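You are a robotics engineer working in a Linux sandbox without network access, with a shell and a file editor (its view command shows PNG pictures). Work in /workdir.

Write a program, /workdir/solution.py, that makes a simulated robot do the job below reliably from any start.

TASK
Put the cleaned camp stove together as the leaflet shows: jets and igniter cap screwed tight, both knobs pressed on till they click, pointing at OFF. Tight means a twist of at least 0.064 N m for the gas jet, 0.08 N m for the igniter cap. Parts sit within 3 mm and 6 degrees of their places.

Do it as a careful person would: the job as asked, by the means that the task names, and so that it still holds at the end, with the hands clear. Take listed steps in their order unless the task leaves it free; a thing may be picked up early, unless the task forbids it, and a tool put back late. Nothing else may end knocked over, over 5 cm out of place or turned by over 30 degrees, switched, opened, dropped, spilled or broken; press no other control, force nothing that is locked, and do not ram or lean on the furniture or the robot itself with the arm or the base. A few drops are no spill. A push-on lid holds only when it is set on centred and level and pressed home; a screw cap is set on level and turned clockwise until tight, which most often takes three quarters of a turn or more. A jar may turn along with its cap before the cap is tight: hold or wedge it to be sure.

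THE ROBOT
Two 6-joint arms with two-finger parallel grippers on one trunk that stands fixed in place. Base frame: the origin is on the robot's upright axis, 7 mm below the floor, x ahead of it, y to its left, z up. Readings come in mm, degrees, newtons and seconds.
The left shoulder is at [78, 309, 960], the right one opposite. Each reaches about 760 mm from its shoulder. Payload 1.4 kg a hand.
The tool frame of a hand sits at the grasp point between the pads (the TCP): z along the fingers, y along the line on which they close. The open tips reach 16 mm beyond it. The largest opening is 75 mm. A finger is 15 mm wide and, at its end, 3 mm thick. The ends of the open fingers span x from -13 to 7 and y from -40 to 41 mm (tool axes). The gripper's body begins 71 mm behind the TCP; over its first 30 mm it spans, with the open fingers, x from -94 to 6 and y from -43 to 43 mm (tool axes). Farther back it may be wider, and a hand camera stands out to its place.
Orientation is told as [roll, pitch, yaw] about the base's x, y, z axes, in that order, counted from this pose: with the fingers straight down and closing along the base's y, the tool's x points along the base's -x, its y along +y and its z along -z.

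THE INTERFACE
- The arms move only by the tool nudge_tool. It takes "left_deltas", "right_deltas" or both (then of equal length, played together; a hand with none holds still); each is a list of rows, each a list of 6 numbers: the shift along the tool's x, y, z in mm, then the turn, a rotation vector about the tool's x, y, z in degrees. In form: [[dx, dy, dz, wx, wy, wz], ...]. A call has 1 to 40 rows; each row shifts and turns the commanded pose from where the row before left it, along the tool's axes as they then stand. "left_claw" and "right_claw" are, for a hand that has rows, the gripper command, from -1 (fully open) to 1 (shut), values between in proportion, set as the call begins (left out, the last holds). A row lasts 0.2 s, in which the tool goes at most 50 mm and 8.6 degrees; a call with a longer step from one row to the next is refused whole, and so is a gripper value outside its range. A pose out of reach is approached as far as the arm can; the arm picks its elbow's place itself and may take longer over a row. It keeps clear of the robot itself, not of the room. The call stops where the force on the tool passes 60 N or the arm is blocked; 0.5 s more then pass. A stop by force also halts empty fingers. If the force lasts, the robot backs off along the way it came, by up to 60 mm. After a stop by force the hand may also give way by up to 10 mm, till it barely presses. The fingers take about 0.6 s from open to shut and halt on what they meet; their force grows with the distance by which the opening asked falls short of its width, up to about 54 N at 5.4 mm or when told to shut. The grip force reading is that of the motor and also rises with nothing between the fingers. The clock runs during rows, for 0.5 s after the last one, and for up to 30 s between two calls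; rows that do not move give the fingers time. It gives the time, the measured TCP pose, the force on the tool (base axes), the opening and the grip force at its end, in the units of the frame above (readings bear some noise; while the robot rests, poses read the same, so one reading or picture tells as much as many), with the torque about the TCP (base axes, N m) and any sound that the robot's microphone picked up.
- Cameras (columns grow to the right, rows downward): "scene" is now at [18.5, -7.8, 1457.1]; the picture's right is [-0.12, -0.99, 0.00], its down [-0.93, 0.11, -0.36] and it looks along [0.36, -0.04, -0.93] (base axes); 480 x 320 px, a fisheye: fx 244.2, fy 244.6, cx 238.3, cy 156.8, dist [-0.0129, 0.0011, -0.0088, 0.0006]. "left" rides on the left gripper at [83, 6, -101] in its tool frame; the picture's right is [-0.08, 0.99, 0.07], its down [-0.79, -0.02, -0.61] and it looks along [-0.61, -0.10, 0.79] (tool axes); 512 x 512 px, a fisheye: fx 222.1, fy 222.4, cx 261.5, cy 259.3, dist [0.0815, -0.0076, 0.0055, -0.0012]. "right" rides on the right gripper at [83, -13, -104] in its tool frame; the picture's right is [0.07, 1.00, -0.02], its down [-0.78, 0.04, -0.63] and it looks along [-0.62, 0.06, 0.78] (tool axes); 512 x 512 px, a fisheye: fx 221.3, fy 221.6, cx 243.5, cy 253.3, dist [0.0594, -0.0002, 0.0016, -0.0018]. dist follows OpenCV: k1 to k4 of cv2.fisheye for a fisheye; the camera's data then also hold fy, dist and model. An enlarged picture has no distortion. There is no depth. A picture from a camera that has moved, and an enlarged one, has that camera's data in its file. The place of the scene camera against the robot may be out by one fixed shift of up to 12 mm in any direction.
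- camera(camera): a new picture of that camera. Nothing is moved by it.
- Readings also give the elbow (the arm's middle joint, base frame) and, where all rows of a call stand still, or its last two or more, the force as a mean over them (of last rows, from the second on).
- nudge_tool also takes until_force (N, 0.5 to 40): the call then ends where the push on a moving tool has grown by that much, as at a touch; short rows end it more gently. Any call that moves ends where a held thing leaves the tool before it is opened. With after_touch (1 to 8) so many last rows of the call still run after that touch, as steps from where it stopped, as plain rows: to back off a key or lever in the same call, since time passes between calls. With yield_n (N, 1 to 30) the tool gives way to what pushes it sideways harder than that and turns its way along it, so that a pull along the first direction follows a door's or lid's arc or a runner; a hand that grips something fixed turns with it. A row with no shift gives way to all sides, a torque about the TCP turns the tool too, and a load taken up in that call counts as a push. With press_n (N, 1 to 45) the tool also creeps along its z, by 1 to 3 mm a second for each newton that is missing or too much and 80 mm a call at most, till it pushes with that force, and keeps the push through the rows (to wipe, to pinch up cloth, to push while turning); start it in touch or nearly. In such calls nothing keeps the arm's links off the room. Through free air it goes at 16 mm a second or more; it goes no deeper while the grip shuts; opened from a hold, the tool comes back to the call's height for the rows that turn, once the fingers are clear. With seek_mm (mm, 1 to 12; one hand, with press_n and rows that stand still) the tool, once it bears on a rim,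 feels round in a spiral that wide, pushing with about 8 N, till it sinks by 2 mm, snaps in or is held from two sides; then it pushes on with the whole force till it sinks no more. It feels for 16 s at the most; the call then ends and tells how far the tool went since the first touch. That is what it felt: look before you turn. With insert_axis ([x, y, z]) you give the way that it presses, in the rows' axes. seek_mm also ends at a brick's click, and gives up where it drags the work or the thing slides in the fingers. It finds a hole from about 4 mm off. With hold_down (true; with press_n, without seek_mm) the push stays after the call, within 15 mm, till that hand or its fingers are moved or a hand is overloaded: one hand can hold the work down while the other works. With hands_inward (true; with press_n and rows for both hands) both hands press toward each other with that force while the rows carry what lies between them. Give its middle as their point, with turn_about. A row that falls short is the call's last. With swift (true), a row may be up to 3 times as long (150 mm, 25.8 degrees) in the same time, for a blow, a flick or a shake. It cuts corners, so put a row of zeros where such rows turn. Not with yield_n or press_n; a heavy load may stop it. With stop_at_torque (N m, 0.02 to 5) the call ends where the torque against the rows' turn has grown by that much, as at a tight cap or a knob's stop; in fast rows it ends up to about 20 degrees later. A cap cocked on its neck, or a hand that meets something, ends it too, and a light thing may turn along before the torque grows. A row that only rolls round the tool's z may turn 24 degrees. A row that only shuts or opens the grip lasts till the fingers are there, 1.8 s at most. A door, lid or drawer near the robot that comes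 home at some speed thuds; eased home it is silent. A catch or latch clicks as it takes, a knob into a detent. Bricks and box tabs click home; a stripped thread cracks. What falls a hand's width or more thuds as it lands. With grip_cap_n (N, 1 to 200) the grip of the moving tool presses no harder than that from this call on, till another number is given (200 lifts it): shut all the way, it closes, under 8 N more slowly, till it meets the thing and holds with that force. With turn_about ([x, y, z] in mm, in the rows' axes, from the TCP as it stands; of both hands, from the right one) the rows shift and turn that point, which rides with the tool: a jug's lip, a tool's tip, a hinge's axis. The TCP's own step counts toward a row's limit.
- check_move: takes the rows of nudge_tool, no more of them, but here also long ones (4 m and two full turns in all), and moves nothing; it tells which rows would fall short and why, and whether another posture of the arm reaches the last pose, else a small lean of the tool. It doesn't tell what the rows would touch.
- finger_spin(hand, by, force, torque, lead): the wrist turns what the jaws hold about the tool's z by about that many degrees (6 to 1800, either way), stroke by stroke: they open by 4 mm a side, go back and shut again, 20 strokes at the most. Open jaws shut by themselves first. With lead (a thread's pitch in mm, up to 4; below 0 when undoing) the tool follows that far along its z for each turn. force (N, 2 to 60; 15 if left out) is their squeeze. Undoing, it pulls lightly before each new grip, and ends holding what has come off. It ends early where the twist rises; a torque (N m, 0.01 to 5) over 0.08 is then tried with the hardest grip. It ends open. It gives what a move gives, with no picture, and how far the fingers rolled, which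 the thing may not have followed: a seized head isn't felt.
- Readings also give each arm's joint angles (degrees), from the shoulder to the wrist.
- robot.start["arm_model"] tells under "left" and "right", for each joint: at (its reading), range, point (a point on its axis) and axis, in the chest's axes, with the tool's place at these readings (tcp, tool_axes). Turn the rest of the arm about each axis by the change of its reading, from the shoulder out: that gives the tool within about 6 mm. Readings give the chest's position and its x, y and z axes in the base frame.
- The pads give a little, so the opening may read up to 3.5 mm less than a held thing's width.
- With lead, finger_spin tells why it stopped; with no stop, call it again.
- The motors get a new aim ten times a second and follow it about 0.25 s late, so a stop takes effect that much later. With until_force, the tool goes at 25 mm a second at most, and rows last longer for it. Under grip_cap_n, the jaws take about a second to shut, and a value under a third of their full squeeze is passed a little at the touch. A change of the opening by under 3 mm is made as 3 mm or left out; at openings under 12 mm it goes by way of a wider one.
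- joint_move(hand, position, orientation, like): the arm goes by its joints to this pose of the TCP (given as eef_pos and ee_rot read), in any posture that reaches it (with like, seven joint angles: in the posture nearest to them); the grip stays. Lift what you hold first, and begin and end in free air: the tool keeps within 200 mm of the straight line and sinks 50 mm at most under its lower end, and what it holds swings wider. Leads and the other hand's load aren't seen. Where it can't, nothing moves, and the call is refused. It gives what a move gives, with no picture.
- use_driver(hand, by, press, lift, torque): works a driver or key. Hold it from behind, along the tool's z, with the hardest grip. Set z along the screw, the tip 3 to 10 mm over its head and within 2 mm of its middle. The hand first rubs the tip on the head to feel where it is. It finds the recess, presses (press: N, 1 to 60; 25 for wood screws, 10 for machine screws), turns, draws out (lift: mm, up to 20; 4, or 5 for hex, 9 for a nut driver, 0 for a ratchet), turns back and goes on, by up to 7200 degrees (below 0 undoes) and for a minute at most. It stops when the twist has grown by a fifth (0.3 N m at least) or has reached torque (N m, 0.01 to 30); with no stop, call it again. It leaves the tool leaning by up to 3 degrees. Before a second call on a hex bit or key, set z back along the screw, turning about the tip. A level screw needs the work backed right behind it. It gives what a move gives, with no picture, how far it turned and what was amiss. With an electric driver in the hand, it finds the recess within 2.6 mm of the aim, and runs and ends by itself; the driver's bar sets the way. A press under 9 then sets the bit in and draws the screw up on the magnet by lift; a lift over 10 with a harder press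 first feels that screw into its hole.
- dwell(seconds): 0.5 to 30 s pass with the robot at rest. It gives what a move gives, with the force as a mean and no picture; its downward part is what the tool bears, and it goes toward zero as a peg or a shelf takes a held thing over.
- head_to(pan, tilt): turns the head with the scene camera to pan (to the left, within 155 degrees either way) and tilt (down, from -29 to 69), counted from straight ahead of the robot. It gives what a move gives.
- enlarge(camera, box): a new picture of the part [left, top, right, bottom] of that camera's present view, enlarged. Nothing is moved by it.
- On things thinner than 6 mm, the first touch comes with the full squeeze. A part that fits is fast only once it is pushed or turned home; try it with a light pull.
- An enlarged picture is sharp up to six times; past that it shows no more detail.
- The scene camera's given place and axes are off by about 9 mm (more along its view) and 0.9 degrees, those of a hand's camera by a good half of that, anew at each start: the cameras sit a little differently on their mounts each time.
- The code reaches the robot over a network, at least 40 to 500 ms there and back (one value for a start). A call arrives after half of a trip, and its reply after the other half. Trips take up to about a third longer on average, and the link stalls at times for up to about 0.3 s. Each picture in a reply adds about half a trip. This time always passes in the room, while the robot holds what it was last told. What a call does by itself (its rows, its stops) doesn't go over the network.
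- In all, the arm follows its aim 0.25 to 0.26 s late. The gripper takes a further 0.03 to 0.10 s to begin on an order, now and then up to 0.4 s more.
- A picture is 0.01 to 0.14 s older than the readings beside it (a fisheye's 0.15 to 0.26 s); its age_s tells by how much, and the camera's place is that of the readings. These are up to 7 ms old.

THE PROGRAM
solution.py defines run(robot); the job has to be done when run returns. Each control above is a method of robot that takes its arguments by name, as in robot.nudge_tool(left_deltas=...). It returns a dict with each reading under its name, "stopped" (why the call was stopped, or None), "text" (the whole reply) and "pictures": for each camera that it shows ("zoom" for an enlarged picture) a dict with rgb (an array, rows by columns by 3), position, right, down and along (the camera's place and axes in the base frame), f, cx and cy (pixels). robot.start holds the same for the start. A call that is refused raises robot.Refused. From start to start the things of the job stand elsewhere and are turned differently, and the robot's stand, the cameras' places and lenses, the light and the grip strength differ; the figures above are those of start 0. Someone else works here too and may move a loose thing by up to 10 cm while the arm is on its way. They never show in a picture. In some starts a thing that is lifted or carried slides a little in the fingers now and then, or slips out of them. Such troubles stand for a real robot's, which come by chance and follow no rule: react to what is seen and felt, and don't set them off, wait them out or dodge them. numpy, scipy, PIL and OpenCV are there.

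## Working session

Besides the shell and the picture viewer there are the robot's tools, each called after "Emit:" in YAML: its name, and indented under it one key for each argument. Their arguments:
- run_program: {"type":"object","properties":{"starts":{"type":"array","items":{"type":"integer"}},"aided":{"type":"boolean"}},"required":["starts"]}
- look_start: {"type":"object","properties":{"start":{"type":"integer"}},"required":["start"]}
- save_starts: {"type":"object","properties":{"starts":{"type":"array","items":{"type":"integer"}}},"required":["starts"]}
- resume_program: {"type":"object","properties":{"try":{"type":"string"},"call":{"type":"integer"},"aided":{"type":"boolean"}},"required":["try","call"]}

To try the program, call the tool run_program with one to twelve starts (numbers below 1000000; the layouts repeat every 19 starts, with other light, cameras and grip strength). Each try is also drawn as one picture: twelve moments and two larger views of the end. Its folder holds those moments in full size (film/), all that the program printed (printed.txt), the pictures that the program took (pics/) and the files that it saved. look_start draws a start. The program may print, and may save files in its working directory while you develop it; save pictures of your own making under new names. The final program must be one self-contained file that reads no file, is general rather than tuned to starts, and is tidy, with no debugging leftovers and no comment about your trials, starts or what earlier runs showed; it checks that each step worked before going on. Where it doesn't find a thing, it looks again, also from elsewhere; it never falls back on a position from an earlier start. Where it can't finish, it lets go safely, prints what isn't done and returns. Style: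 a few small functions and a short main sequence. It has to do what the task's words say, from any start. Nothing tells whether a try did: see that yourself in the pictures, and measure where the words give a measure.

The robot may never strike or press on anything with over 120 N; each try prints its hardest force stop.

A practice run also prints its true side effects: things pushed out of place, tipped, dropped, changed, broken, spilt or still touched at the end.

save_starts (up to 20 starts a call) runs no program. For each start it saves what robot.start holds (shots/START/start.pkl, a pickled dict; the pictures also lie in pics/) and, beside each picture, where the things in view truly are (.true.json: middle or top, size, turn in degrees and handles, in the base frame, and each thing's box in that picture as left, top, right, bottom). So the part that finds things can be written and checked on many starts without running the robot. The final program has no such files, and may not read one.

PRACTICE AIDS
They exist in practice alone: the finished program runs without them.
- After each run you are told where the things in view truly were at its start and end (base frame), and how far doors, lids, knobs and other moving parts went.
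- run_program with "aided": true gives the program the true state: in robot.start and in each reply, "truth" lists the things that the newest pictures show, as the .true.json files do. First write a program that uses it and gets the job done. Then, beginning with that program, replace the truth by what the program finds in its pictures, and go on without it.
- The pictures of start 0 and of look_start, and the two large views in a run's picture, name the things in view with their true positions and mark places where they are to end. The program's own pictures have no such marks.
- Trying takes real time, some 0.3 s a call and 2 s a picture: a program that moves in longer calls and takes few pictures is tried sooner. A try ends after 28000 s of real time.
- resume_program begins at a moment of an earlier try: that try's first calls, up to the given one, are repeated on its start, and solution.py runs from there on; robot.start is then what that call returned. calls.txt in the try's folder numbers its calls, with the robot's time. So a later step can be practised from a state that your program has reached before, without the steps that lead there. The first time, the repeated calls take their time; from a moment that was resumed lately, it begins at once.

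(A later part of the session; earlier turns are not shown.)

```bash
cd /workdir && cat src/c_vision.py src/d_arm.py
```

```text
# ------------------------------------------------------------------ vision

class View:
    """A picture with its lens, its camera's pose and the things that block its sight."""

    def __init__(self, picture, pose, blockers=()):
        self.pose, self.blockers = pose, list(blockers)
        self.focal = np.float32([picture["f"], picture.get("fy", picture["f"])])
        self.centre = np.float32([picture["cx"], picture["cy"]])
        self.fisheye = picture.get("model") == "fisheye"
        self.warp = np.float32([*picture["dist"][::-1], 1]) if self.fisheye else None
        self.rgb = cv2.GaussianBlur(np.float32(picture["rgb"]), (0, 0), 0.6 if self.fisheye else 0.9)

    def lens(self, local):
        """The pixels of points in the camera's frame."""
        if not self.fisheye:
            return local[..., :2] / np.maximum(local[..., 2:], 1) * self.focal + self.centre
        off_axis = np.hypot(local[..., :1], local[..., 1:2]) + 1e-6
        angle = np.arctan2(off_axis, local[..., 2:])
        angle = np.where(angle < 1.08, angle * np.polyval(self.warp, angle ** 2), 9)
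        return local[..., :2] / off_axis * angle * self.focal + self.centre

    def project(self, points):
        return self.lens(apply(inv(self.pose), points))

    def covers(self, pixels):
        rows, columns = self.rgb.shape[:2]
        u, v = pixels[..., 0], pixels[..., 1]
        return (u > 3) & (v > 3) & (u < columns - 4) & (v < rows - 4)

    def blocked(self, points):
        hidden = np.zeros(len(points), bool)
        for shape, pose in self.blockers:
            ends = apply(inv(pose), np.r_[points, [at(self.pose)]])
            if shape.overlaps(ends):
                hidden |= shape.hides(ends[:-1], ends[-1])
        return hidden


def camera_pose(picture):
    pose = shift(*picture["position"])
    pose[:3, :3] = Rotation.from_matrix(np.c_[picture["right"], picture["down"], picture["along"]]).as_matrix()
    return pose


def lookup(image, pixels):
    return cv2.remap(image, np.float32(pixels), None, cv2.INTER_LINEAR, borderMode=cv2.BORDER_REPLICATE)


def straddle(view, shape, poses, margin, rim_only):
    """Pixels so far inside and outside the shape's edges, and whether the picture has them, for batches of poses."""
    middle = poses[len(poses) // 2]
    eye = apply(inv(middle), at(view.pose))
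    points, ways = shape.outline(eye)
    aside = margin * unit(np.cross(ways, points - eye))
    if rim_only:
        aside *= np.subtract(*(shape.hides(points + way, eye, np.inf) for way in (aside, -aside)), dtype=int)[:, None]
    chosen = np.flatnonzero(aside.any(axis=1))
    chosen = chosen[::1 + len(chosen) // 120]
    probes = np.float32(np.r_[(points + aside)[chosen], (points - aside)[chosen]])
    for batch in np.array_split(np.float32(inv(view.pose) @ poses), 1 + len(poses) // 2000):
        pixels = view.lens(probes @ batch[:, :3, :3].transpose(0, 2, 1) + batch[:, None, :3, 3])
        inside, outside = np.split(pixels, 2, axis=1)
        yield inside, outside, view.covers(inside) & view.covers(outside)


def contrast(view, shape, poses, margin):
    """For each pose, how well the picture shows the shape's tint inside its outline and not outside (-1 to 1)."""
    tint = np.log(view.rgb + 12) @ np.float32(shape.tint)
    return np.concatenate([(seen * np.tanh(lookup(tint, inside) - lookup(tint, outside))).mean(axis=1)
                           for inside, outside, seen in straddle(view, shape, poses, margin, True)])


def alignment(view, shape, poses, margin):
    """For each pose, how well the picture's edges run along the shape's (-1 to 1)."""
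    down, right = np.gradient(np.log(view.rgb + 12), axis=(0, 1))
    grain = ((right + 1j * down) ** 2).sum(axis=2)
    grain = np.float32(np.dstack([grain.real, grain.imag]) / (np.abs(grain)[..., None] + 0.001))
    grain = cv2.GaussianBlur(grain, (0, 0), margin / 4)
    return np.concatenate([(seen * (lookup(grain, (inside + outside) / 2) @ (1, 1j))
                            * (unit(inside - outside) @ (1, -1j)) ** 2).real.mean(axis=1)
                           for inside, outside, seen in straddle(view, shape, poses, margin, False)])


def sweep(view, shape, pose, reach, step, yaws=(0,), margin=None, count=1, allowed=None):
    """The likeliest poses of a shape within reach of a pose, on the level, as (score, pose)."""
    line = np.arange(-(reach // step), reach // step + 1) * step
    moves = np.array([(x, y, 0) for x in line for y in line])
    if allowed:
        moves = moves[allowed(at(pose) + moves)]
    found = []
    for yaw in yaws:
        poses = np.tile(about(at(pose), spin(yaw)) @ pose, (len(moves), 1, 1))
        poses[:, :3, 3] += moves
        scores = (contrast if shape.tint else alignment)(view, shape, poses, margin or step)
        for _ in range(count):
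            best = scores.argmax()
            found.append((scores[best], poses[best].copy()))
            scores[norm(moves - moves[best], axis=1) < 20] = -1
    kept = []
    for score, pose in sorted(found, key=lambda item: -item[0]):
        if all(norm(at(pose) - at(other)) >= 20 for _, other in kept):
            kept.append((score, pose))
    return kept[:count]


class Trace:
    """The picture's edges near a shape's outline, found along the outline's normals."""

    def __init__(self, view, shape, pose, blur):
        points, ways = shape.outline(apply(inv(pose), at(view.pose)))
        world, ways = apply(pose, points), ways @ pose[:3, :3].T
        aside = 0.6 * unit(np.cross(ways, world - at(view.pose)))
        seen = view.covers(view.project(world))
        seen[seen] = ~(view.blocked((world + aside)[seen]) | view.blocked((world - aside)[seen]))
        self.view, self.points, world = view, points[seen], world[seen]
        if not seen.any():
            return
        self.pixels = view.project(world)
        self.normals = unit(view.project(world + 0.05 * ways[seen]) - self.pixels)[:, ::-1] * (1, -1)
        per_mm = view.focal[0] / np.median(norm(world - at(view.pose), axis=1))
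        self.blur = max(blur * per_mm, 0.7 if view.fisheye else 1.0)
        self.offsets, self.strengths = self._peaks(int(3 * self.blur) + 3)

    def _peaks(self, reach):
        steps = np.arange(-reach, reach + 1)
        line = self.pixels[:, None] + steps[:, None] * self.normals[:, None]
        along = 1.2 * self.normals[:, None, ::-1] * (1, -1)
        colour = sum(lookup(self.view.rgb, line + k * along) for k in (-1, 0, 1)) / 3
        slope = norm(colour[:, 2:] - colour[:, :-2], axis=2)
        a, b, c = slope[:, :-2], slope[:, 1:-1], slope[:, 2:]
        strength = np.maximum((b > a) * (b >= c) * b / (colour[:, 2:-2].mean(axis=2) + 20) - 0.06, 0)
        offsets = steps[2:-2] + np.clip((a - c) / np.minimum(2 * (a - 2 * b + c), -1e-6), -0.5, 0.5)
        return offsets, strength / (strength + 0.3)

    def match(self, pose, pivot):
        """Each point's way to its edge in blur widths, the trust in it, and its rate with the pose."""
        world = apply(pose, self.points)
        pixels = self.view.project(world)
        gaps = (self.offsets - ((pixels - self.pixels) * self.normals).sum(axis=1, keepdims=True)) / self.blur
        shares = self.strengths * np.exp(-gaps ** 2 / 2)
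        total = shares.sum(axis=1) + 1e-9
        rate = np.stack([((self.view.project(world + 0.01 * axis) - pixels) * self.normals).sum(axis=1)
                         for axis in np.eye(3)], axis=1) / (0.01 * self.blur)
        rate[norm(rate, axis=1) > 1e3] = 0
        return (shares * gaps).sum(axis=1) / total, total / (total + 0.15), \
            np.c_[rate, np.radians(np.cross(world - pivot, rate))]


def fit(views, shape, pose, spread, blurs, pivot=None, start=None):
    """Settle a shape on the pictures' edges. Gives its pose and the share of its outline that was found.

    The pose is expected within the spread (shift, then turn about the pivot); blurs are the search widths in mm.
    """
    pivot = at(pose) if pivot is None else pivot
    stiffness = np.diag(4 / np.square(spread, dtype=float))
    change = np.zeros(6) if start is None else untwist(about(-pivot, start @ inv(pose)))
    for blur in blurs:
        traces = [Trace(view, shape, about(pivot, twist(change)) @ pose, blur) for view in views]
        traces = [trace for trace in traces if len(trace.points)]
        if not traces:
            return pose, 0.0
        for _ in range(5):
            matches = [trace.match(about(pivot, twist(change)) @ pose, pivot + change[:3]) for trace in traces]
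            gap, trust, rate = map(np.concatenate, zip(*matches))
            weighted = rate.T * trust
            change += 1.3 * np.linalg.solve(weighted @ rate + stiffness, weighted @ gap - stiffness @ change)
    return about(pivot, twist(change)) @ pose, trust.sum() / (len(trust) + 5)


def hunt(views, shape, pose, spread, blurs, pivot=None, tries=12):
    """The best of several fits that begin at random places within the spread."""
    pivot = at(pose) if pivot is None else pivot
    starts = [None] + [about(pivot, twist(0.8 * RANDOM.normal(size=6) * spread)) @ pose for _ in range(tries - 1)]
    return max((fit(views, shape, pose, spread, blurs, pivot, start) for start in starts), key=lambda item: item[1])
# --------------------------------------------------------------------- arm

JOINTS = [0, 1, 3, 4, 5, 6]
STRAIGHT_ELBOW = 14.0
FRICTION_LAG = np.array([0.25, 0.7, 0.15, 0.25, 0.3, 0.25])
STIFFNESS = np.array([80, 80, 80, 10, 10, 10])  # N m per radian
CAMERA_RADIUS = 26
MILD_SQUEEZE, FULL_SQUEEZE = 28, 200


class Camera:
    """Takes pictures; a subclass tells where the camera truly is and what blocks its sight."""

    def __init__(self, robot, name):
        self.robot, self.name, self.heard = robot, name, ""
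        self.picture = robot.start["pictures"][name]

    def call(self, control, **arguments):
        reply = getattr(self.robot, control)(**arguments)
        self.heard += str(reply.get("heard") or "")
        return reply

    def wide_view(self):
        self.picture = self.call("camera", camera=self.name)["pictures"][self.name]
        return self.view(self.picture)

    def close_view(self, point, radius):
        """An enlarged picture of what lies within the radius of a point."""
        wide = View(self.picture, self.eye())
        rows, columns = wide.rgb.shape[:2]
        half = np.clip(wide.focal[0] * radius / norm(point - at(wide.pose)), 36, 150)
        u, v = np.clip(wide.project(point), half, (columns - half, rows - half))
        box = [int(edge) for edge in (u - half, v - half, u + half, v + half)]
        return self.view(self.call("enlarge", camera=self.name, box=box)["pictures"]["zoom"])


class Head(Camera):
    """The scene camera."""

    def __init__(self, robot):
        super().__init__(robot, "scene")
        self.correction = np.eye(4)

    def eye(self):
        return self.correction @ camera_pose(self.picture)

    def view(self, picture):
        return View(picture, self.correction @ camera_pose(picture))

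    def face(self, pan, tilt):
        self.call("head_to", pan=pan, tilt=tilt)
        return self.wide_view()


class Arm(Camera):
    """An arm with its hand camera. Joint angles are true ones: the readings plus the offsets."""

    def __init__(self, robot, name):
        super().__init__(robot, name)
        self.reply = robot.start
        model = robot.start["arm_model"][name]
        chest = shift(*robot.start["chest position"])
        self.zero = np.array(model["at"])[JOINTS]
        self.low, self.high = np.array(model["range"])[JOINTS].T
        self.low[2] = STRAIGHT_ELBOW + 12
        self.pivots = apply(chest, model["point"])[JOINTS]
        self.axes = unit(np.array(model["axis"])[JOINTS])
        self.screws = np.zeros((6, 4, 4))
        self.screws[:, :3, :3] = np.cross(np.eye(3), self.axes[:, None])
        self.screws[:, :3, 3] = np.cross(self.pivots, self.axes)
        self.rest = chest @ shift(*model["tcp"])
        self.rest[:3, :3] = Rotation.from_matrix(np.transpose(model["tool_axes"])).as_matrix()
        self.base = np.eye(4)
        self.offsets = self.lead = self.sag = np.zeros(6)
        self.weight = 0
        self.read = self.sent = self.zero
        self.told_mount = self.seen_mount = self.mount = inv(self.told_pose()) @ camera_pose(self.picture)

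    def reading(self, name):
        return np.array(self.reply[f"{self.name}_{name}"])

    def told_pose(self):
        return tool_pose(np.r_[self.reading("eef_pos"), self.reading("ee_rot")])

    def chain(self, angles):
        """The tool's pose and its rates of shift and turn with each joint, per radian. Takes stacks too."""
        turns = np.radians(angles - self.zero)[..., None, None]
        links = np.eye(4) + np.sin(turns) * self.screws + (1 - np.cos(turns)) * (self.screws @ self.screws)
        frames = np.stack(list(accumulate(np.moveaxis(links, -3, 0), np.matmul)), axis=-3)
        pose, frames = self.base @ frames[..., -1, :, :] @ self.rest, (self.base @ frames)[..., :3, :]
        axes = np.einsum("...jab,jb->...ja", frames[..., :3], self.axes)
        pivots = np.einsum("...jab,jb->...ja", frames[..., :3], self.pivots) + frames[..., 3]
        return pose, np.concatenate([np.cross(axes, at(pose)[..., None, :] - pivots), axes], -1).swapaxes(-1, -2)

    def forward(self, angles):
        return self.chain(angles)[0]

    def solve(self, goal, angles=(0, 40, 80, 50, 90, 0), margin=2.0):
        """The joint angles that come nearest to a pose, in position first, and their miss. Takes stacks too."""
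        low, high = self.low + self.offsets + margin, self.high + self.offsets - margin
        angles = np.zeros(goal.shape[:-2] + (6,)) + angles
        for _ in range(30):
            pose, rates = self.chain(angles)
            rates[..., 3:, :] *= 60
            turn = Rotation.from_matrix((goal @ inv(pose))[..., :3, :3]).as_rotvec()
            miss = np.concatenate([at(goal) - at(pose), 60 * turn], -1)
            damping = (30 + 60 * norm(miss, axis=-1)[..., None, None]) * np.eye(6)
            for _ in range(3):
                back = rates.swapaxes(-1, -2)
                step = np.degrees(np.linalg.solve(back @ rates + damping, back @ miss[..., None])[..., 0])
                rates = rates * np.where(step > 0, angles < high, angles > low)[..., None, :]
            step *= 20 / np.abs(step).max(axis=-1, keepdims=True, initial=20)
            angles = np.clip(angles + step, low, high)
            if np.abs(step).max() < 0.003:
                break
        return angles, norm(miss, axis=-1)

    def note(self, told):
        self.read = self.solve(self.base @ told, self.reading("joint angles")[JOINTS], margin=-20)[0]

    @property
    def angles(self):
        return self.read + self.offsets

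    @property
    def aim(self):
        return self.sent + self.offsets - self.lead - self.sag

    @property
    def pose(self):
        return self.forward(self.angles)

    @property
    def opening(self):
        return float(self.reading("opening"))

    @property
    def clicked(self):
        """Whether a push fit was heard to go home, and not to come off again."""
        return max(self.heard.rfind("snap"), self.heard.rfind("click")) > self.heard.rfind("pop")

    def eye(self):
        return self.pose @ self.mount

    def view(self, picture):
        self.note(camera_pose(picture) @ inv(self.told_mount))
        return View(picture, self.eye(), [(hand_shape(round(self.opening, 1)), self.pose)])

    def follow(self, path, rest=0, opening=None, squeeze=FULL_SQUEEZE, swift=False):
        """Go through joint angles, one row each, and rest for some rows."""
        rows, options = [], {"swift": swift}
        for angles in path:
            self.lead = np.clip(self.lead + 5 * (angles - self.aim), -FRICTION_LAG, FRICTION_LAG)
            self.sag = self.pushing(angles, self.weight * UP) - angles
            before, self.sent = self.sent, angles - self.offsets + self.lead + self.sag
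            rows += self._rows(before, self.sent, 3 if swift else 1)
        rows += [[0.0] * 6] * rest
        if opening is not None:
            options.update({f"{self.name}_claw": float(np.clip(1 - opening / 37.5, -1, 1)), "grip_cap_n": squeeze})
        for first in range(0, len(rows), 40):
            self.reply = self.call("nudge_tool", **{f"{self.name}_deltas": rows[first:first + 40]}, **options)
            self.note(self.told_pose())
            if self.reply["stopped"] or "short" in self.reply["text"]:
                reason, goal = self.reply["stopped"], self.forward(self.aim)
                self.halt()
                if reason or norm(untwist(inv(goal) @ self.pose)) > 20:
                    raise Trouble(reason or "a pose was out of reach")
                return

    def _rows(self, start, end, speed):
        row = untwist(inv(self.forward(start)) @ self.forward(end))
        elbow = abs(end[2] - start[2]) / max(end[2], self.low[2])
        if max(norm(row[:3]) / 49, norm(row[3:]) / 8.5, 6 * elbow) < speed:
            return [row.tolist()]
        return self._rows(start, (start + end) / 2, speed) + self._rows((start + end) / 2, end, speed)

    def halt(self):
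        """Command the arm to where it is, so that its command is known again."""
        self.sent, self.lead, self.sag = self.read, np.zeros(6), np.zeros(6)
        with suppress(self.robot.Refused):
            self.reply = self.call("joint_move", hand=self.name, position=self.reading("eef_pos").tolist(),
                                   orientation=self.reading("ee_rot").tolist(),
                                   like=self.reading("joint angles").tolist())
        self.note(self.told_pose())

    def route(self, goals, step=40.0, turn=8.0, angles=None):
        """Joint angles along straight lines through poses, a step of so many mm or degrees apart."""
        angles = self.aim if angles is None else angles
        path, stops = [], [tool_numbers(pose) for pose in (self.forward(angles), *goals)]
        for start, end in zip(stops, stops[1:]):
            count = int(max(norm((end - start)[:3]) / step, norm((end - start)[3:]) / turn)) + 1
            for numbers in np.linspace(start, end, count + 1)[1:]:
                angles = self.solve(tool_pose(numbers), angles)[0]
                path.append(angles)

    def move(self, *goals, step=40.0, **options):
        self.follow(self.route(goals, step), **options)

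    def glide(self, angles, rows, **options):
        self.follow(np.linspace(self.aim, angles, rows + 1)[1:], **options)

    def pushing(self, angles, force):
        """The aim that makes the tool push with a force where it is held up at these angles."""
        return angles + np.degrees(force @ self.chain(angles)[1][..., :3, :] / 1000 / STIFFNESS)

    def press(self, angles, force):
        """Give one short firm push downwards. In a long one the soft arm would count as blocked."""
        with suppress(Trouble):
            self.follow([self.pushing(angles, -share * force * UP) for share in (0.7, 1, 1, 0.7, 0.4)], swift=True)

    def weigh(self):
        """Learn from the tool's sagging what it bears."""
        aimed, firmer = (at(self.forward(aim))[2] for aim in (self.aim, self.pushing(self.aim, UP)))
        self.weight += (aimed - at(self.pose)[2]) / (firmer - aimed)
        log("weight", self.weight, at(self.forward(self.aim)) - at(self.pose))

    def release(self, opening, rise):
        """Relax, open the fingers and draw them up."""
        self.weight = 0
        with suppress(Trouble):
            self.glide(self.angles, 2)
        self.follow([*[self.aim] * 4, *self.route([shift(0, 0, rise) @ self.pose], step=8)], rest=1, opening=opening)

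    def holds(self, part):
        return -3.5 < self.opening - part.grip_width < 0.5

    def clearance(self, pose, opening, points):
        """How near the fingers or the camera would come to any of the points."""
        local = (points - at(pose)) @ pose[:3, :3]
        beside = np.r_[local[(local[:, 2] < 36) & (np.abs(local[:, :2] + (30, 0)) < 85).all(axis=1)], [(0, 0, 50)]]
        return min(norm(local - at(self.mount), axis=1).min() - CAMERA_RADIUS,
                   hand_shape(round(opening), filled=True).distance(beside))

    def park(self):
        """Lift the hand and take it aside, out of the scene camera's sight of the bench."""
        aside = hand_pose(self.pivots[0] * (0, 1.6, 0) + (270, 0, 960), 0, 0)
        if norm(at(aside) - at(self.pose)) > 40:
            self.move(shift(0, 0, max(0, at(aside)[2] - 40 - at(self.pose)[2])) @ self.pose, aside)

    def heading(self, point):
        return bearing(point - self.pivots[0])

    def span(self, point):
        return norm((point - apply(self.base, self.pivots[0]))[..., :2], axis=-1)


def tool_pose(numbers):
    """The pose for x, y, z, roll, pitch and yaw as the robot tells them."""
    return twist([*numbers[:3], *Rotation.from_euler("xyz", numbers[3:], True).as_rotvec(True)]) @ FINGERS_DOWN


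def tool_numbers(pose):
    return np.r_[at(pose), Rotation.from_matrix((pose @ FINGERS_DOWN)[:3, :3]).as_euler("xyz", True)]


def hand_pose(point, yaw, lean):
    """The tool's pose with the lowest edge of its fingertips at a point, leaning away from its camera."""
    turn = spin(yaw) @ twist([0, 0, 0, 0, -lean, 0]) @ FINGERS_DOWN
    middle, lowest = apply(turn, (0.3 + lean / 11, 0, 16)), apply(turn, (7, 0, 16))
    return shift(*(point - np.r_[middle[:2], lowest[2]])) @ turn
```

```bash
cd /workdir && cat src/e_survey.py src/g_job.py
```

```text
# ------------------------------------------------------------------ survey

BENCH = np.array([560.0, 0.0, 800.0])
GLANCES = [(0, 52), (20, 45), (-20, 60)]
PLAINEST_FIRST = ["igniter cap", "pan support", "flame ring", "burner cap", "gas knob", "burner head", "gas jet"]
LOOKS = [  # bearing beside the stove, distance short of it, height over it, yaw towards it, added lean
    (0, 110, 150, 0, 0), (14, 70, 120, -45, 0), (6, 40, 70, -25, 15), (0, 20, 50, 0, 10),
    (-6, 40, 70, 25, 15), (-14, 70, 120, 45, 0), (0, 190, 60, 0, 0),
]


class Bench:
    """The robot's cameras and arms, and what it knows of the stove, the trays and the parts."""

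    def __init__(self, robot):
        self.head, self.arms = Head(robot), [Arm(robot, "left"), Arm(robot, "right")]
        self.stove, self.leaflet, self.trays, self.parts = None, None, [], list_parts()
        self.level = BENCH[2]  # of the stove's top

    def placed(self, but=None):
        """The shapes and poses of the parts."""
        return [(part.shape, self.stove @ part.home if part.done else part.pose)
                for part in self.parts if part is not but and part.pose is not None]

    def things(self, but=None):
        return [(STOVE, self.stove), *((TRAY_WALLS, tray) for tray in self.trays), *self.placed(but)]

    def obstacles(self, but=None):
        return np.concatenate([apply(pose, shape.skin) for shape, pose in self.things(but)])

    def floor(self, points):
        """The height of the stove's top, of a tray's bottom or of the table, whichever is under each point."""
        over = [(np.abs(apply(inv(pose), points)[..., :2]) < half).all(axis=-1) for pose, half in
                [(self.stove @ shift(0, -31), (167, 106)), *((tray, (177, 127)) for tray in self.trays)]]
        return at(self.stove)[2] + np.select(over, (0, TRAY_Z, TRAY_Z), TABLE_Z)

    def headroom(self, points):
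        """How far the points stay in front of the leaflet's shelf, which overhangs the table."""
        return -apply(inv(self.leaflet), points)[:, 0].max()

    def nearer_arm(self, point):
        return min(self.arms, key=lambda arm: arm.span(point))

    def clear(self, but=None):
        for arm in self.arms:
            if arm is not but:
                arm.park()


def find_stove(bench):
    """The stove's pose by the scene camera, from its green control panel."""
    middle, guess = shift(0, -PANEL_Y), shift(*BENCH[:2], bench.level)
    spread = (15, 15, 15, 1, 1, 2) if bench.stove is None else (15, 15, 0.01, 0.01, 0.01, 2)
    for pan, tilt in GLANCES:
        bench.head.face(pan, tilt)
        overview = bench.head.close_view(BENCH, 420)
        for _, panel in sweep(overview, PANEL, guess @ middle, 330, 12, range(0, 180, 6), count=3):
            _, panel = sweep(overview, PANEL, panel, 16, 3, range(-6, 7))[0]
            view, fits = bench.head.close_view(apply(panel, (0, PANEL_Y, 0)), 250), []
            for pose in (panel, panel @ inv(middle) @ spin(180) @ middle):
                view.blockers = [(part.shape, pose @ part.home) for part in bench.parts if part.done]
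                fits.append(hunt([view], STOVE, pose, spread, (12, 8, 5, 3, 2, 1), tries=4))
            stove, score = max(fits, key=lambda item: item[1])
            log("stove", [round(s, 2) for _, s in fits])
            if score > 0.52:
                return stove
    raise Trouble("the stove is not in sight")


def find_oblong(head, shape, guess):
    """The pose of a tray or the leaflet, which stand about square to the robot, near a point."""
    view = head.close_view(guess + shape.skin.mean(axis=0), 310)
    _, pose = sweep(view, shape, shift(*guess), 100, 6, np.arange(-12, 12.1, 1.5), margin=9)[0]
    return levelled(hunt([view], shape, pose, (5, 5, 0.1, 0.1, 0.1, 2), (5, 3, 2), tries=6)[0])


def turned_to_arrow(view, knob):
    """The knob's pose with its arrow where the picture is brightest."""
    poses = [knob @ spin(yaw) for yaw in range(0, 360, 5)]
    shaft = np.linspace(ARROW[:2].mean(axis=0), ARROW[2], 8)[1:-2]
    return poses[lookup(view.rgb, [view.project(apply(pose, shaft)) for pose in poses]).sum(axis=(1, 2)).argmax()]


def orient(view, part):
    """Turn the pose of a part with an ear or an arrow if the picture clearly shows that elsewhere."""
    def evidence(yaw):
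        pose = part.pose @ spin(yaw)
        _, trust, _ = Trace(view, part.shape, pose, 0.7).match(pose, at(pose))
        return (trust - 0.42).sum() + 6 * (yaw == 0)

    if part.period == 360:
        part.pose = part.pose @ spin(max(range(0, 360, 3), key=evidence))


def spot(bench, view, part, around, reach):
    """Where within reach of a pose, on its level and clear of the other parts, the part stands: (score, pose)."""
    coarse = range(0, 90, 5) if part.period == 90 else (0,)
    fine = {0: (0,), 90: range(-3, 4), 360: range(0, 360, 10)}[part.period]
    taken = np.concatenate([np.zeros((1, 3))] + [apply(pose, shape.skin) for shape, pose in bench.placed(but=part)])

    def vacant(points):
        return (KDTree(taken[:, :2]).query(points[:, :2])[0] > max(0.7 * part.radius, 10)) \
            & (np.abs(bench.floor(points) - points[:, 2]) < 8)

    found = []
    for _, pose in sweep(view, part.shape, around, reach, 4, coarse, margin=2.5, count=4, allowed=vacant):
        tinted, pose = sweep(view, part.shape, pose, 4, 1, fine, margin=2)[0]
        if part.kind == "gas knob":
            pose = turned_to_arrow(view, pose)
        pose, outlined = fit([view], part.shape, pose, (3, 3, 0.1, 0.1, 0.1, 5), (2, 1.2, 0.8))
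        found.append((tinted + outlined, levelled(pose)))
    return max(found, key=lambda item: item[0])


def find_part(bench, part, tray_views):
    """Look for a part where it was, then on the trays, then everywhere from several sides: (pose, view)."""
    def places():
        yield [(view, tray @ shift(0, 0, TRAY_Z - TABLE_Z), 172) for view, tray in zip(tray_views, bench.trays)]
        for pan, tilt in GLANCES:
            bench.head.face(pan, tilt)
            floors = [bench.stove, bench.stove @ shift(0, 0, TABLE_Z), *bench.trays]
            yield [(bench.head.close_view(at(floor), 280), floor, 230) for floor in floors]

    if part.pose is not None:
        last, home = levelled(part.pose), at(bench.stove @ part.home)
        last[:3, 3] = home if norm(at(last) - home) < 25 else (*last[:2, 3], bench.floor(at(last)))
        view = bench.head.close_view(at(last), 150)
        view.blockers = bench.things(but=part)
        pose, score = hunt([view], part.shape, last, (3, 3, 0.1, 0.1, 0.1, 5), (3, 2, 1.2, 0.8), tries=5)
        log("again", part.name, round(score, 2), error(part, pose))
        if score > 0.55:
            return levelled(pose), view
    for group in places():
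        score, pose, view = max(((*spot(bench, view, part, floor, reach), view) for view, floor, reach in group),
                                key=lambda item: item[0])
        log("spot", part.name, round(score, 2), error(part, pose))
        if score > 1.12:
            return pose, view
    raise Trouble(f"the {part.name} is not in sight")


def survey(bench):
    """Find the stove, the trays and the loose parts by the scene camera."""
    bench.clear()
    stove = find_stove(bench)
    if bench.stove is None:
        upright = twist([0, 0, 0, *np.degrees(np.cross(stove[:3, 2], UP))])
        bench.head.correction = about(at(bench.head.eye()), upright)
        stove = bench.head.correction @ stove
        bench.level = at(stove)[2]
        log(anchor(stove))
    bench.stove = levelled(stove)
    _, y, z = apply(stove, (0, -20, 0))
    bench.leaflet = find_oblong(bench.head, LEAFLET, (BENCH[0] + 190, y, z + LEAFLET_Z))
    bench.trays = [find_oblong(bench.head, TRAY, (BENCH[0], y + aside, z + TABLE_Z)) for aside in (310, -310)]
    tray_views = [bench.head.close_view(at(tray), 240) for tray in bench.trays]
    for part in sorted(bench.parts, key=lambda part: (PLAINEST_FIRST.index(part.kind), -part.radius)):
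        if not part.done:
            part.pose, view = find_part(bench, part, tray_views)
            orient(view, part)


def sort_twins(bench):
    """Of two equal parts, give each the place that is handier for the arm on its side."""
    def stretch(parts, poses):
        return max(bench.nearer_arm(at(pose)).span(at(bench.stove @ part.home)) for part, pose in zip(parts, poses))

    for kind in ("gas jet", "pan support", "gas knob"):
        a, b = (part for part in bench.parts if part.kind == kind)
        a.pose, b.pose = min([(a.pose, b.pose), (b.pose, a.pose)], key=lambda poses: stretch((a, b), poses))


# ------------------------------------------------------------- calibration

def adjust(arm, sightings, stove):
    """Set the joint offsets, camera tilt and base pose that best explain how the arm saw the stove."""
    def misfit(x):
        arm.offsets, arm.mount = x[:6], twist([0, 0, 0, *x[6:9]]) @ arm.seen_mount
        arm.base = about(arm.pivots[0], twist(x[9:]))
        gaps = [untwist(inv(arm.forward(read + arm.offsets) @ arm.mount) @ stove @ inv(seen))
                for read, seen in sightings]
        return np.r_[np.ravel(gaps / np.repeat((0.8, 0.15), 3)), x / np.repeat((3, 3, 0.4, 14, 0.4), 3)]

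    misfit(least_squares(misfit, np.zeros(15), loss="soft_l1", f_scale=2).x)


def lookout(arm, middle, aside, short, height, yaw, more_lean):
    """A pose within reach from which the hand camera has the stove's middle in front of the fingers."""
    heading = arm.heading(middle) + aside
    for span in np.arange(arm.span(middle) - short, 200, -15):
        point = apply(shift(*arm.pivots[0, :2]) @ spin(heading), (span, 0, middle[2] + height))
        lean = bearing((height + 110, norm((middle - point)[:2]) + 100)) - 33 + more_lean
        pose = hand_pose(point, heading + yaw, min(lean, 40))
        if arm.solve(pose, margin=20)[1] < 1:
            break
    return pose


def mount_by_fingers(views, told_mount, opening):
    """The camera's pose on the tool, from where the fingers are in its pictures."""
    fingers, line = hand_shape(opening), np.arange(-15, 15.1, 1.5)
    for view in views:
        view.pose, view.blockers = told_mount, []
    poses = np.array([shift(*move) for move in product(line, repeat=3)])
    start = poses[sum(contrast(view, fingers, poses, 1.5) for view in views).argmax()]
    pose, _ = fit(views, fingers, np.eye(4), (4, 4, 4, 0.1, 0.1, 0.1), (2, 1, 0.5, 0.2), at(told_mount), start)
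    return inv(pose) @ told_mount


def calibrate(arm, stove):
    """Learn the arm's errors from views of the stove, and its camera's place from its fingers."""
    sightings, views = [], []
    for look in LOOKS:
        arm.move(lookout(arm, apply(stove, (0, -30, 0)), *look), opening=75, rest=1)
        views.append(arm.wide_view())
        eye = views[-1].pose
        seen, score = hunt(views[-1:], STOVE, stove, (14, 14, 14, 3, 3, 3), (12, 8, 5, 3, 2, 1, 0.5), at(eye),
                           tries=4 if len(sightings) > 1 else 16)
        if score > 0.53:
            sightings.append((arm.read, inv(eye) @ seen))
            adjust(arm, sightings, stove)
    if len(sightings) < 4:
        raise Trouble(f"the {arm.name} hand's camera does not make out the stove")
    arm.seen_mount = mount_by_fingers(views, arm.told_mount, arm.opening)
    adjust(arm, sightings, stove)
    arm.park()
# ----------------------------------------------------------------- the job

REACH = 635  # the farthest from a shoulder's upright axis that a hand can work


def shove(arms, way, lift):
    """Move the tools along a level way against friction, with so large a share of the force upwards too."""
    starts, width = [arm.pose for arm in arms], arms[0].opening
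    force, gone, heading = 4, 0, unit(way)
    for _ in range(40):
        ahead = min(gone + 15, norm(way) + 2)
        for arm, start in zip(arms, starts):
            angles = arm.solve(shift(*ahead * heading) @ start, arm.angles)[0]
            arm.glide(arm.pushing(angles, force / len(arms) * (heading + lift * UP)), 4, rest=1)
        moves = np.array([at(arm.pose) - at(start) for arm, start in zip(arms, starts)])
        log("shove", round(force, 1), moves.ravel(), *map(ft, arms))
        gone = moves.mean(axis=0) @ heading
        force += 0.15 * (ahead - gone)
        slipping = np.abs(moves[:, 2]).max() > 12 or arms[0].opening < width - 0.65
        if gone > norm(way) - 2 or slipping or force > 40:
            break
    for arm in arms:
        arm.glide(arm.angles, 6)


def pull_stove(bench, way):
    """Draw the stove along by the well of its nearer burner."""
    x, _, bore, _, _ = min(BURNERS.values(), key=lambda burner: apply(bench.stove, (burner[0], 0, 0))[0])
    well, opening = apply(bench.stove, (x, 0, 0)), 2 * bore + 22
    points = bench.obstacles()
    arm, pose = easiest_reach(bench.arms, well, (opening - 8, opening), points[norm(points - well, axis=1) > bore + 7])
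    grasp = inv(bench.stove) @ pose
    log("PULL", arm.name, tool_numbers(pose), way)
    travel(bench, arm, shift(0, 0, 35) @ pose, opening=opening)
    sight_stove(bench, arm, well, 60)
    arm.move(shift(0, 0, 28) @ bench.stove @ grasp, bench.stove @ grasp, step=5)
    arm.glide(arm.pushing(arm.aim, -6 * UP), 3)
    try:
        arm.follow([], rest=4, opening=0)
        shove([arm], way, lift=0.55)
    finally:
        arm.release(opening, 35)


def push_stove(bench, way):
    """Push the stove along with the fingertips of both hands against its near end."""
    near = -185 * np.sign(way @ bench.stove[:3, 0])
    points = sorted(apply(bench.stove, [(near, -106, -33), (near, 44, -33)]), key=lambda point: -point[1])
    for arm, point in zip(bench.arms, points):
        yaws, lean = arm.heading(point) * np.arange(0.6, 1.1, 0.1), np.clip((arm.span(point) - 190) / 4, 10, 40)
        _, pose = easiest_reach([arm], point, (10, 10), bench.obstacles(), yaws, [lean - 5, lean])
        log("PUSH", arm.name, tool_numbers(pose), way)
        travel(bench, arm, pose, opening=10)
        arm.move(shift(*14 * unit(way)) @ pose, step=5)
    try:
        shove(bench.arms, way, lift=0)
    finally:
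        for arm in bench.arms:
            arm.move(shift(*-25 * unit(way)) @ arm.pose, step=10)


def bring_within_reach(bench):
    """Draw the stove towards the robot, just so far that a hand can work at each of its places."""
    def workable(stove):
        spans = [min(arm.span(at(stove @ part.home)) for arm in bench.arms) + 14 * part.screwed for part in bench.parts]
        skins = np.concatenate([apply(stove @ part.home, part.shape.skin) for part in bench.parts])
        return max(spans) < REACH and bench.headroom(skins) > 20

    for _ in range(6):
        with suppress(Trouble):
            for arm in bench.arms:
                calibrate(arm, bench.stove)
            pull = next((pull for pull in range(0, 160, 2) if workable(shift(-pull) @ bench.stove)), 0)
            if pull <= 6:
                return
            pull_stove(bench, np.array([-pull - 2.0, 0, 0]))
        survey(bench)
    raise Trouble("the stove does not come within reach")


def return_stove(bench, place):
    """Push the stove back to where it stood."""
    for _ in range(4):
        survey(bench)
        way = (place - at(bench.stove)) * (1, 1, 0)
        if norm(way) < 42:
            return
        with suppress(Trouble):
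            push_stove(bench, way)
    raise Trouble("the stove is not back in its place")


def fetch(bench, part):
    """Bring a part to its home, by way of stopovers if need be, and keep hold of it. Tells whether it was loose."""
    for detour in (2, 20, np.inf):
        transfer = plan_transfer(bench, part, detour)
        part.arm = transfer.arm
        approach(bench, part, transfer.grasp)
        grip(bench, part, transfer.grasp)
        if not lift(bench, part):
            return False
        if transfer.spot is None:
            seat(bench, part, transfer.turn)
            return True
        set_down(bench, part, transfer.spot @ transfer.turn)


def check(bench, part, height=0):
    """Make sure that the part, let go, sits in its place, or so high over it."""
    orient(inspect(bench, part, at_home=True), part)
    aside, above, askew = misplacement(bench, part)
    log("RESTS" if height else "LEFT", part.name, rel(bench, part))
    if np.hypot(aside, max(above - height, 0)) > part.slack or askew > 3.5:
        raise Trouble(f"the {part.name} sits badly")


def install(bench, part):
    """Put a part on, fasten it and check how it sits."""
    loose = fetch(bench, part)
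    if part.screwed and loose:
        run_down(bench, part)
    if part.screwed:
        tighten(bench, part)
    let_go(part)
    if part.kind == "gas knob" and loose and not part.arm.clicked:
        check(bench, part, part.rest)
        press_on(bench, part)
    check(bench, part)


def put_back(bench, part):
    """Empty the hand safely: on a free spot, unless the part is in its place."""
    aside, above, _ = misplacement(bench, part)
    if part.arm.holds(part) and part.arm.reading("finger_force") > 15 and (aside > 8 or above > part.rest + 4):
        with suppress(Trouble):
            set_down(bench, part, free_spot(bench, part, yaw_of(part.pose), [part.arm]))
    with suppress(Trouble):
        let_go(part)


def assemble(bench):
    for part in sorted(bench.parts, key=lambda part: (list(KINDS).index(part.kind), -at(bench.stove @ part.home)[0])):
        if part.done: continue
        for tries_left in reversed(range(5)):
            save(bench)
            try:
                install(bench, part)
                part.done = True
                break
            except Trouble as trouble:
                log("TROUBLE", trouble)
                if part.arm:
                    put_back(bench, part)
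                if not tries_left:
                    raise
                survey(bench)


def run(robot):
    bench = Bench(robot)
    try:
        for arm in bench.arms:
            arm.halt()
        survey(bench)
        place = at(bench.stove)
        bring_within_reach(bench)
        sort_twins(bench)
        assemble(bench)
        return_stove(bench, place)
    except (Trouble, robot.Refused) as trouble:
        undone = ", ".join(part.name for part in bench.parts if not part.done)
        print(f"Stopped because {trouble}. Not put on: {undone or 'nothing'}.")
        with suppress(Trouble, robot.Refused):
            bench.clear()
```

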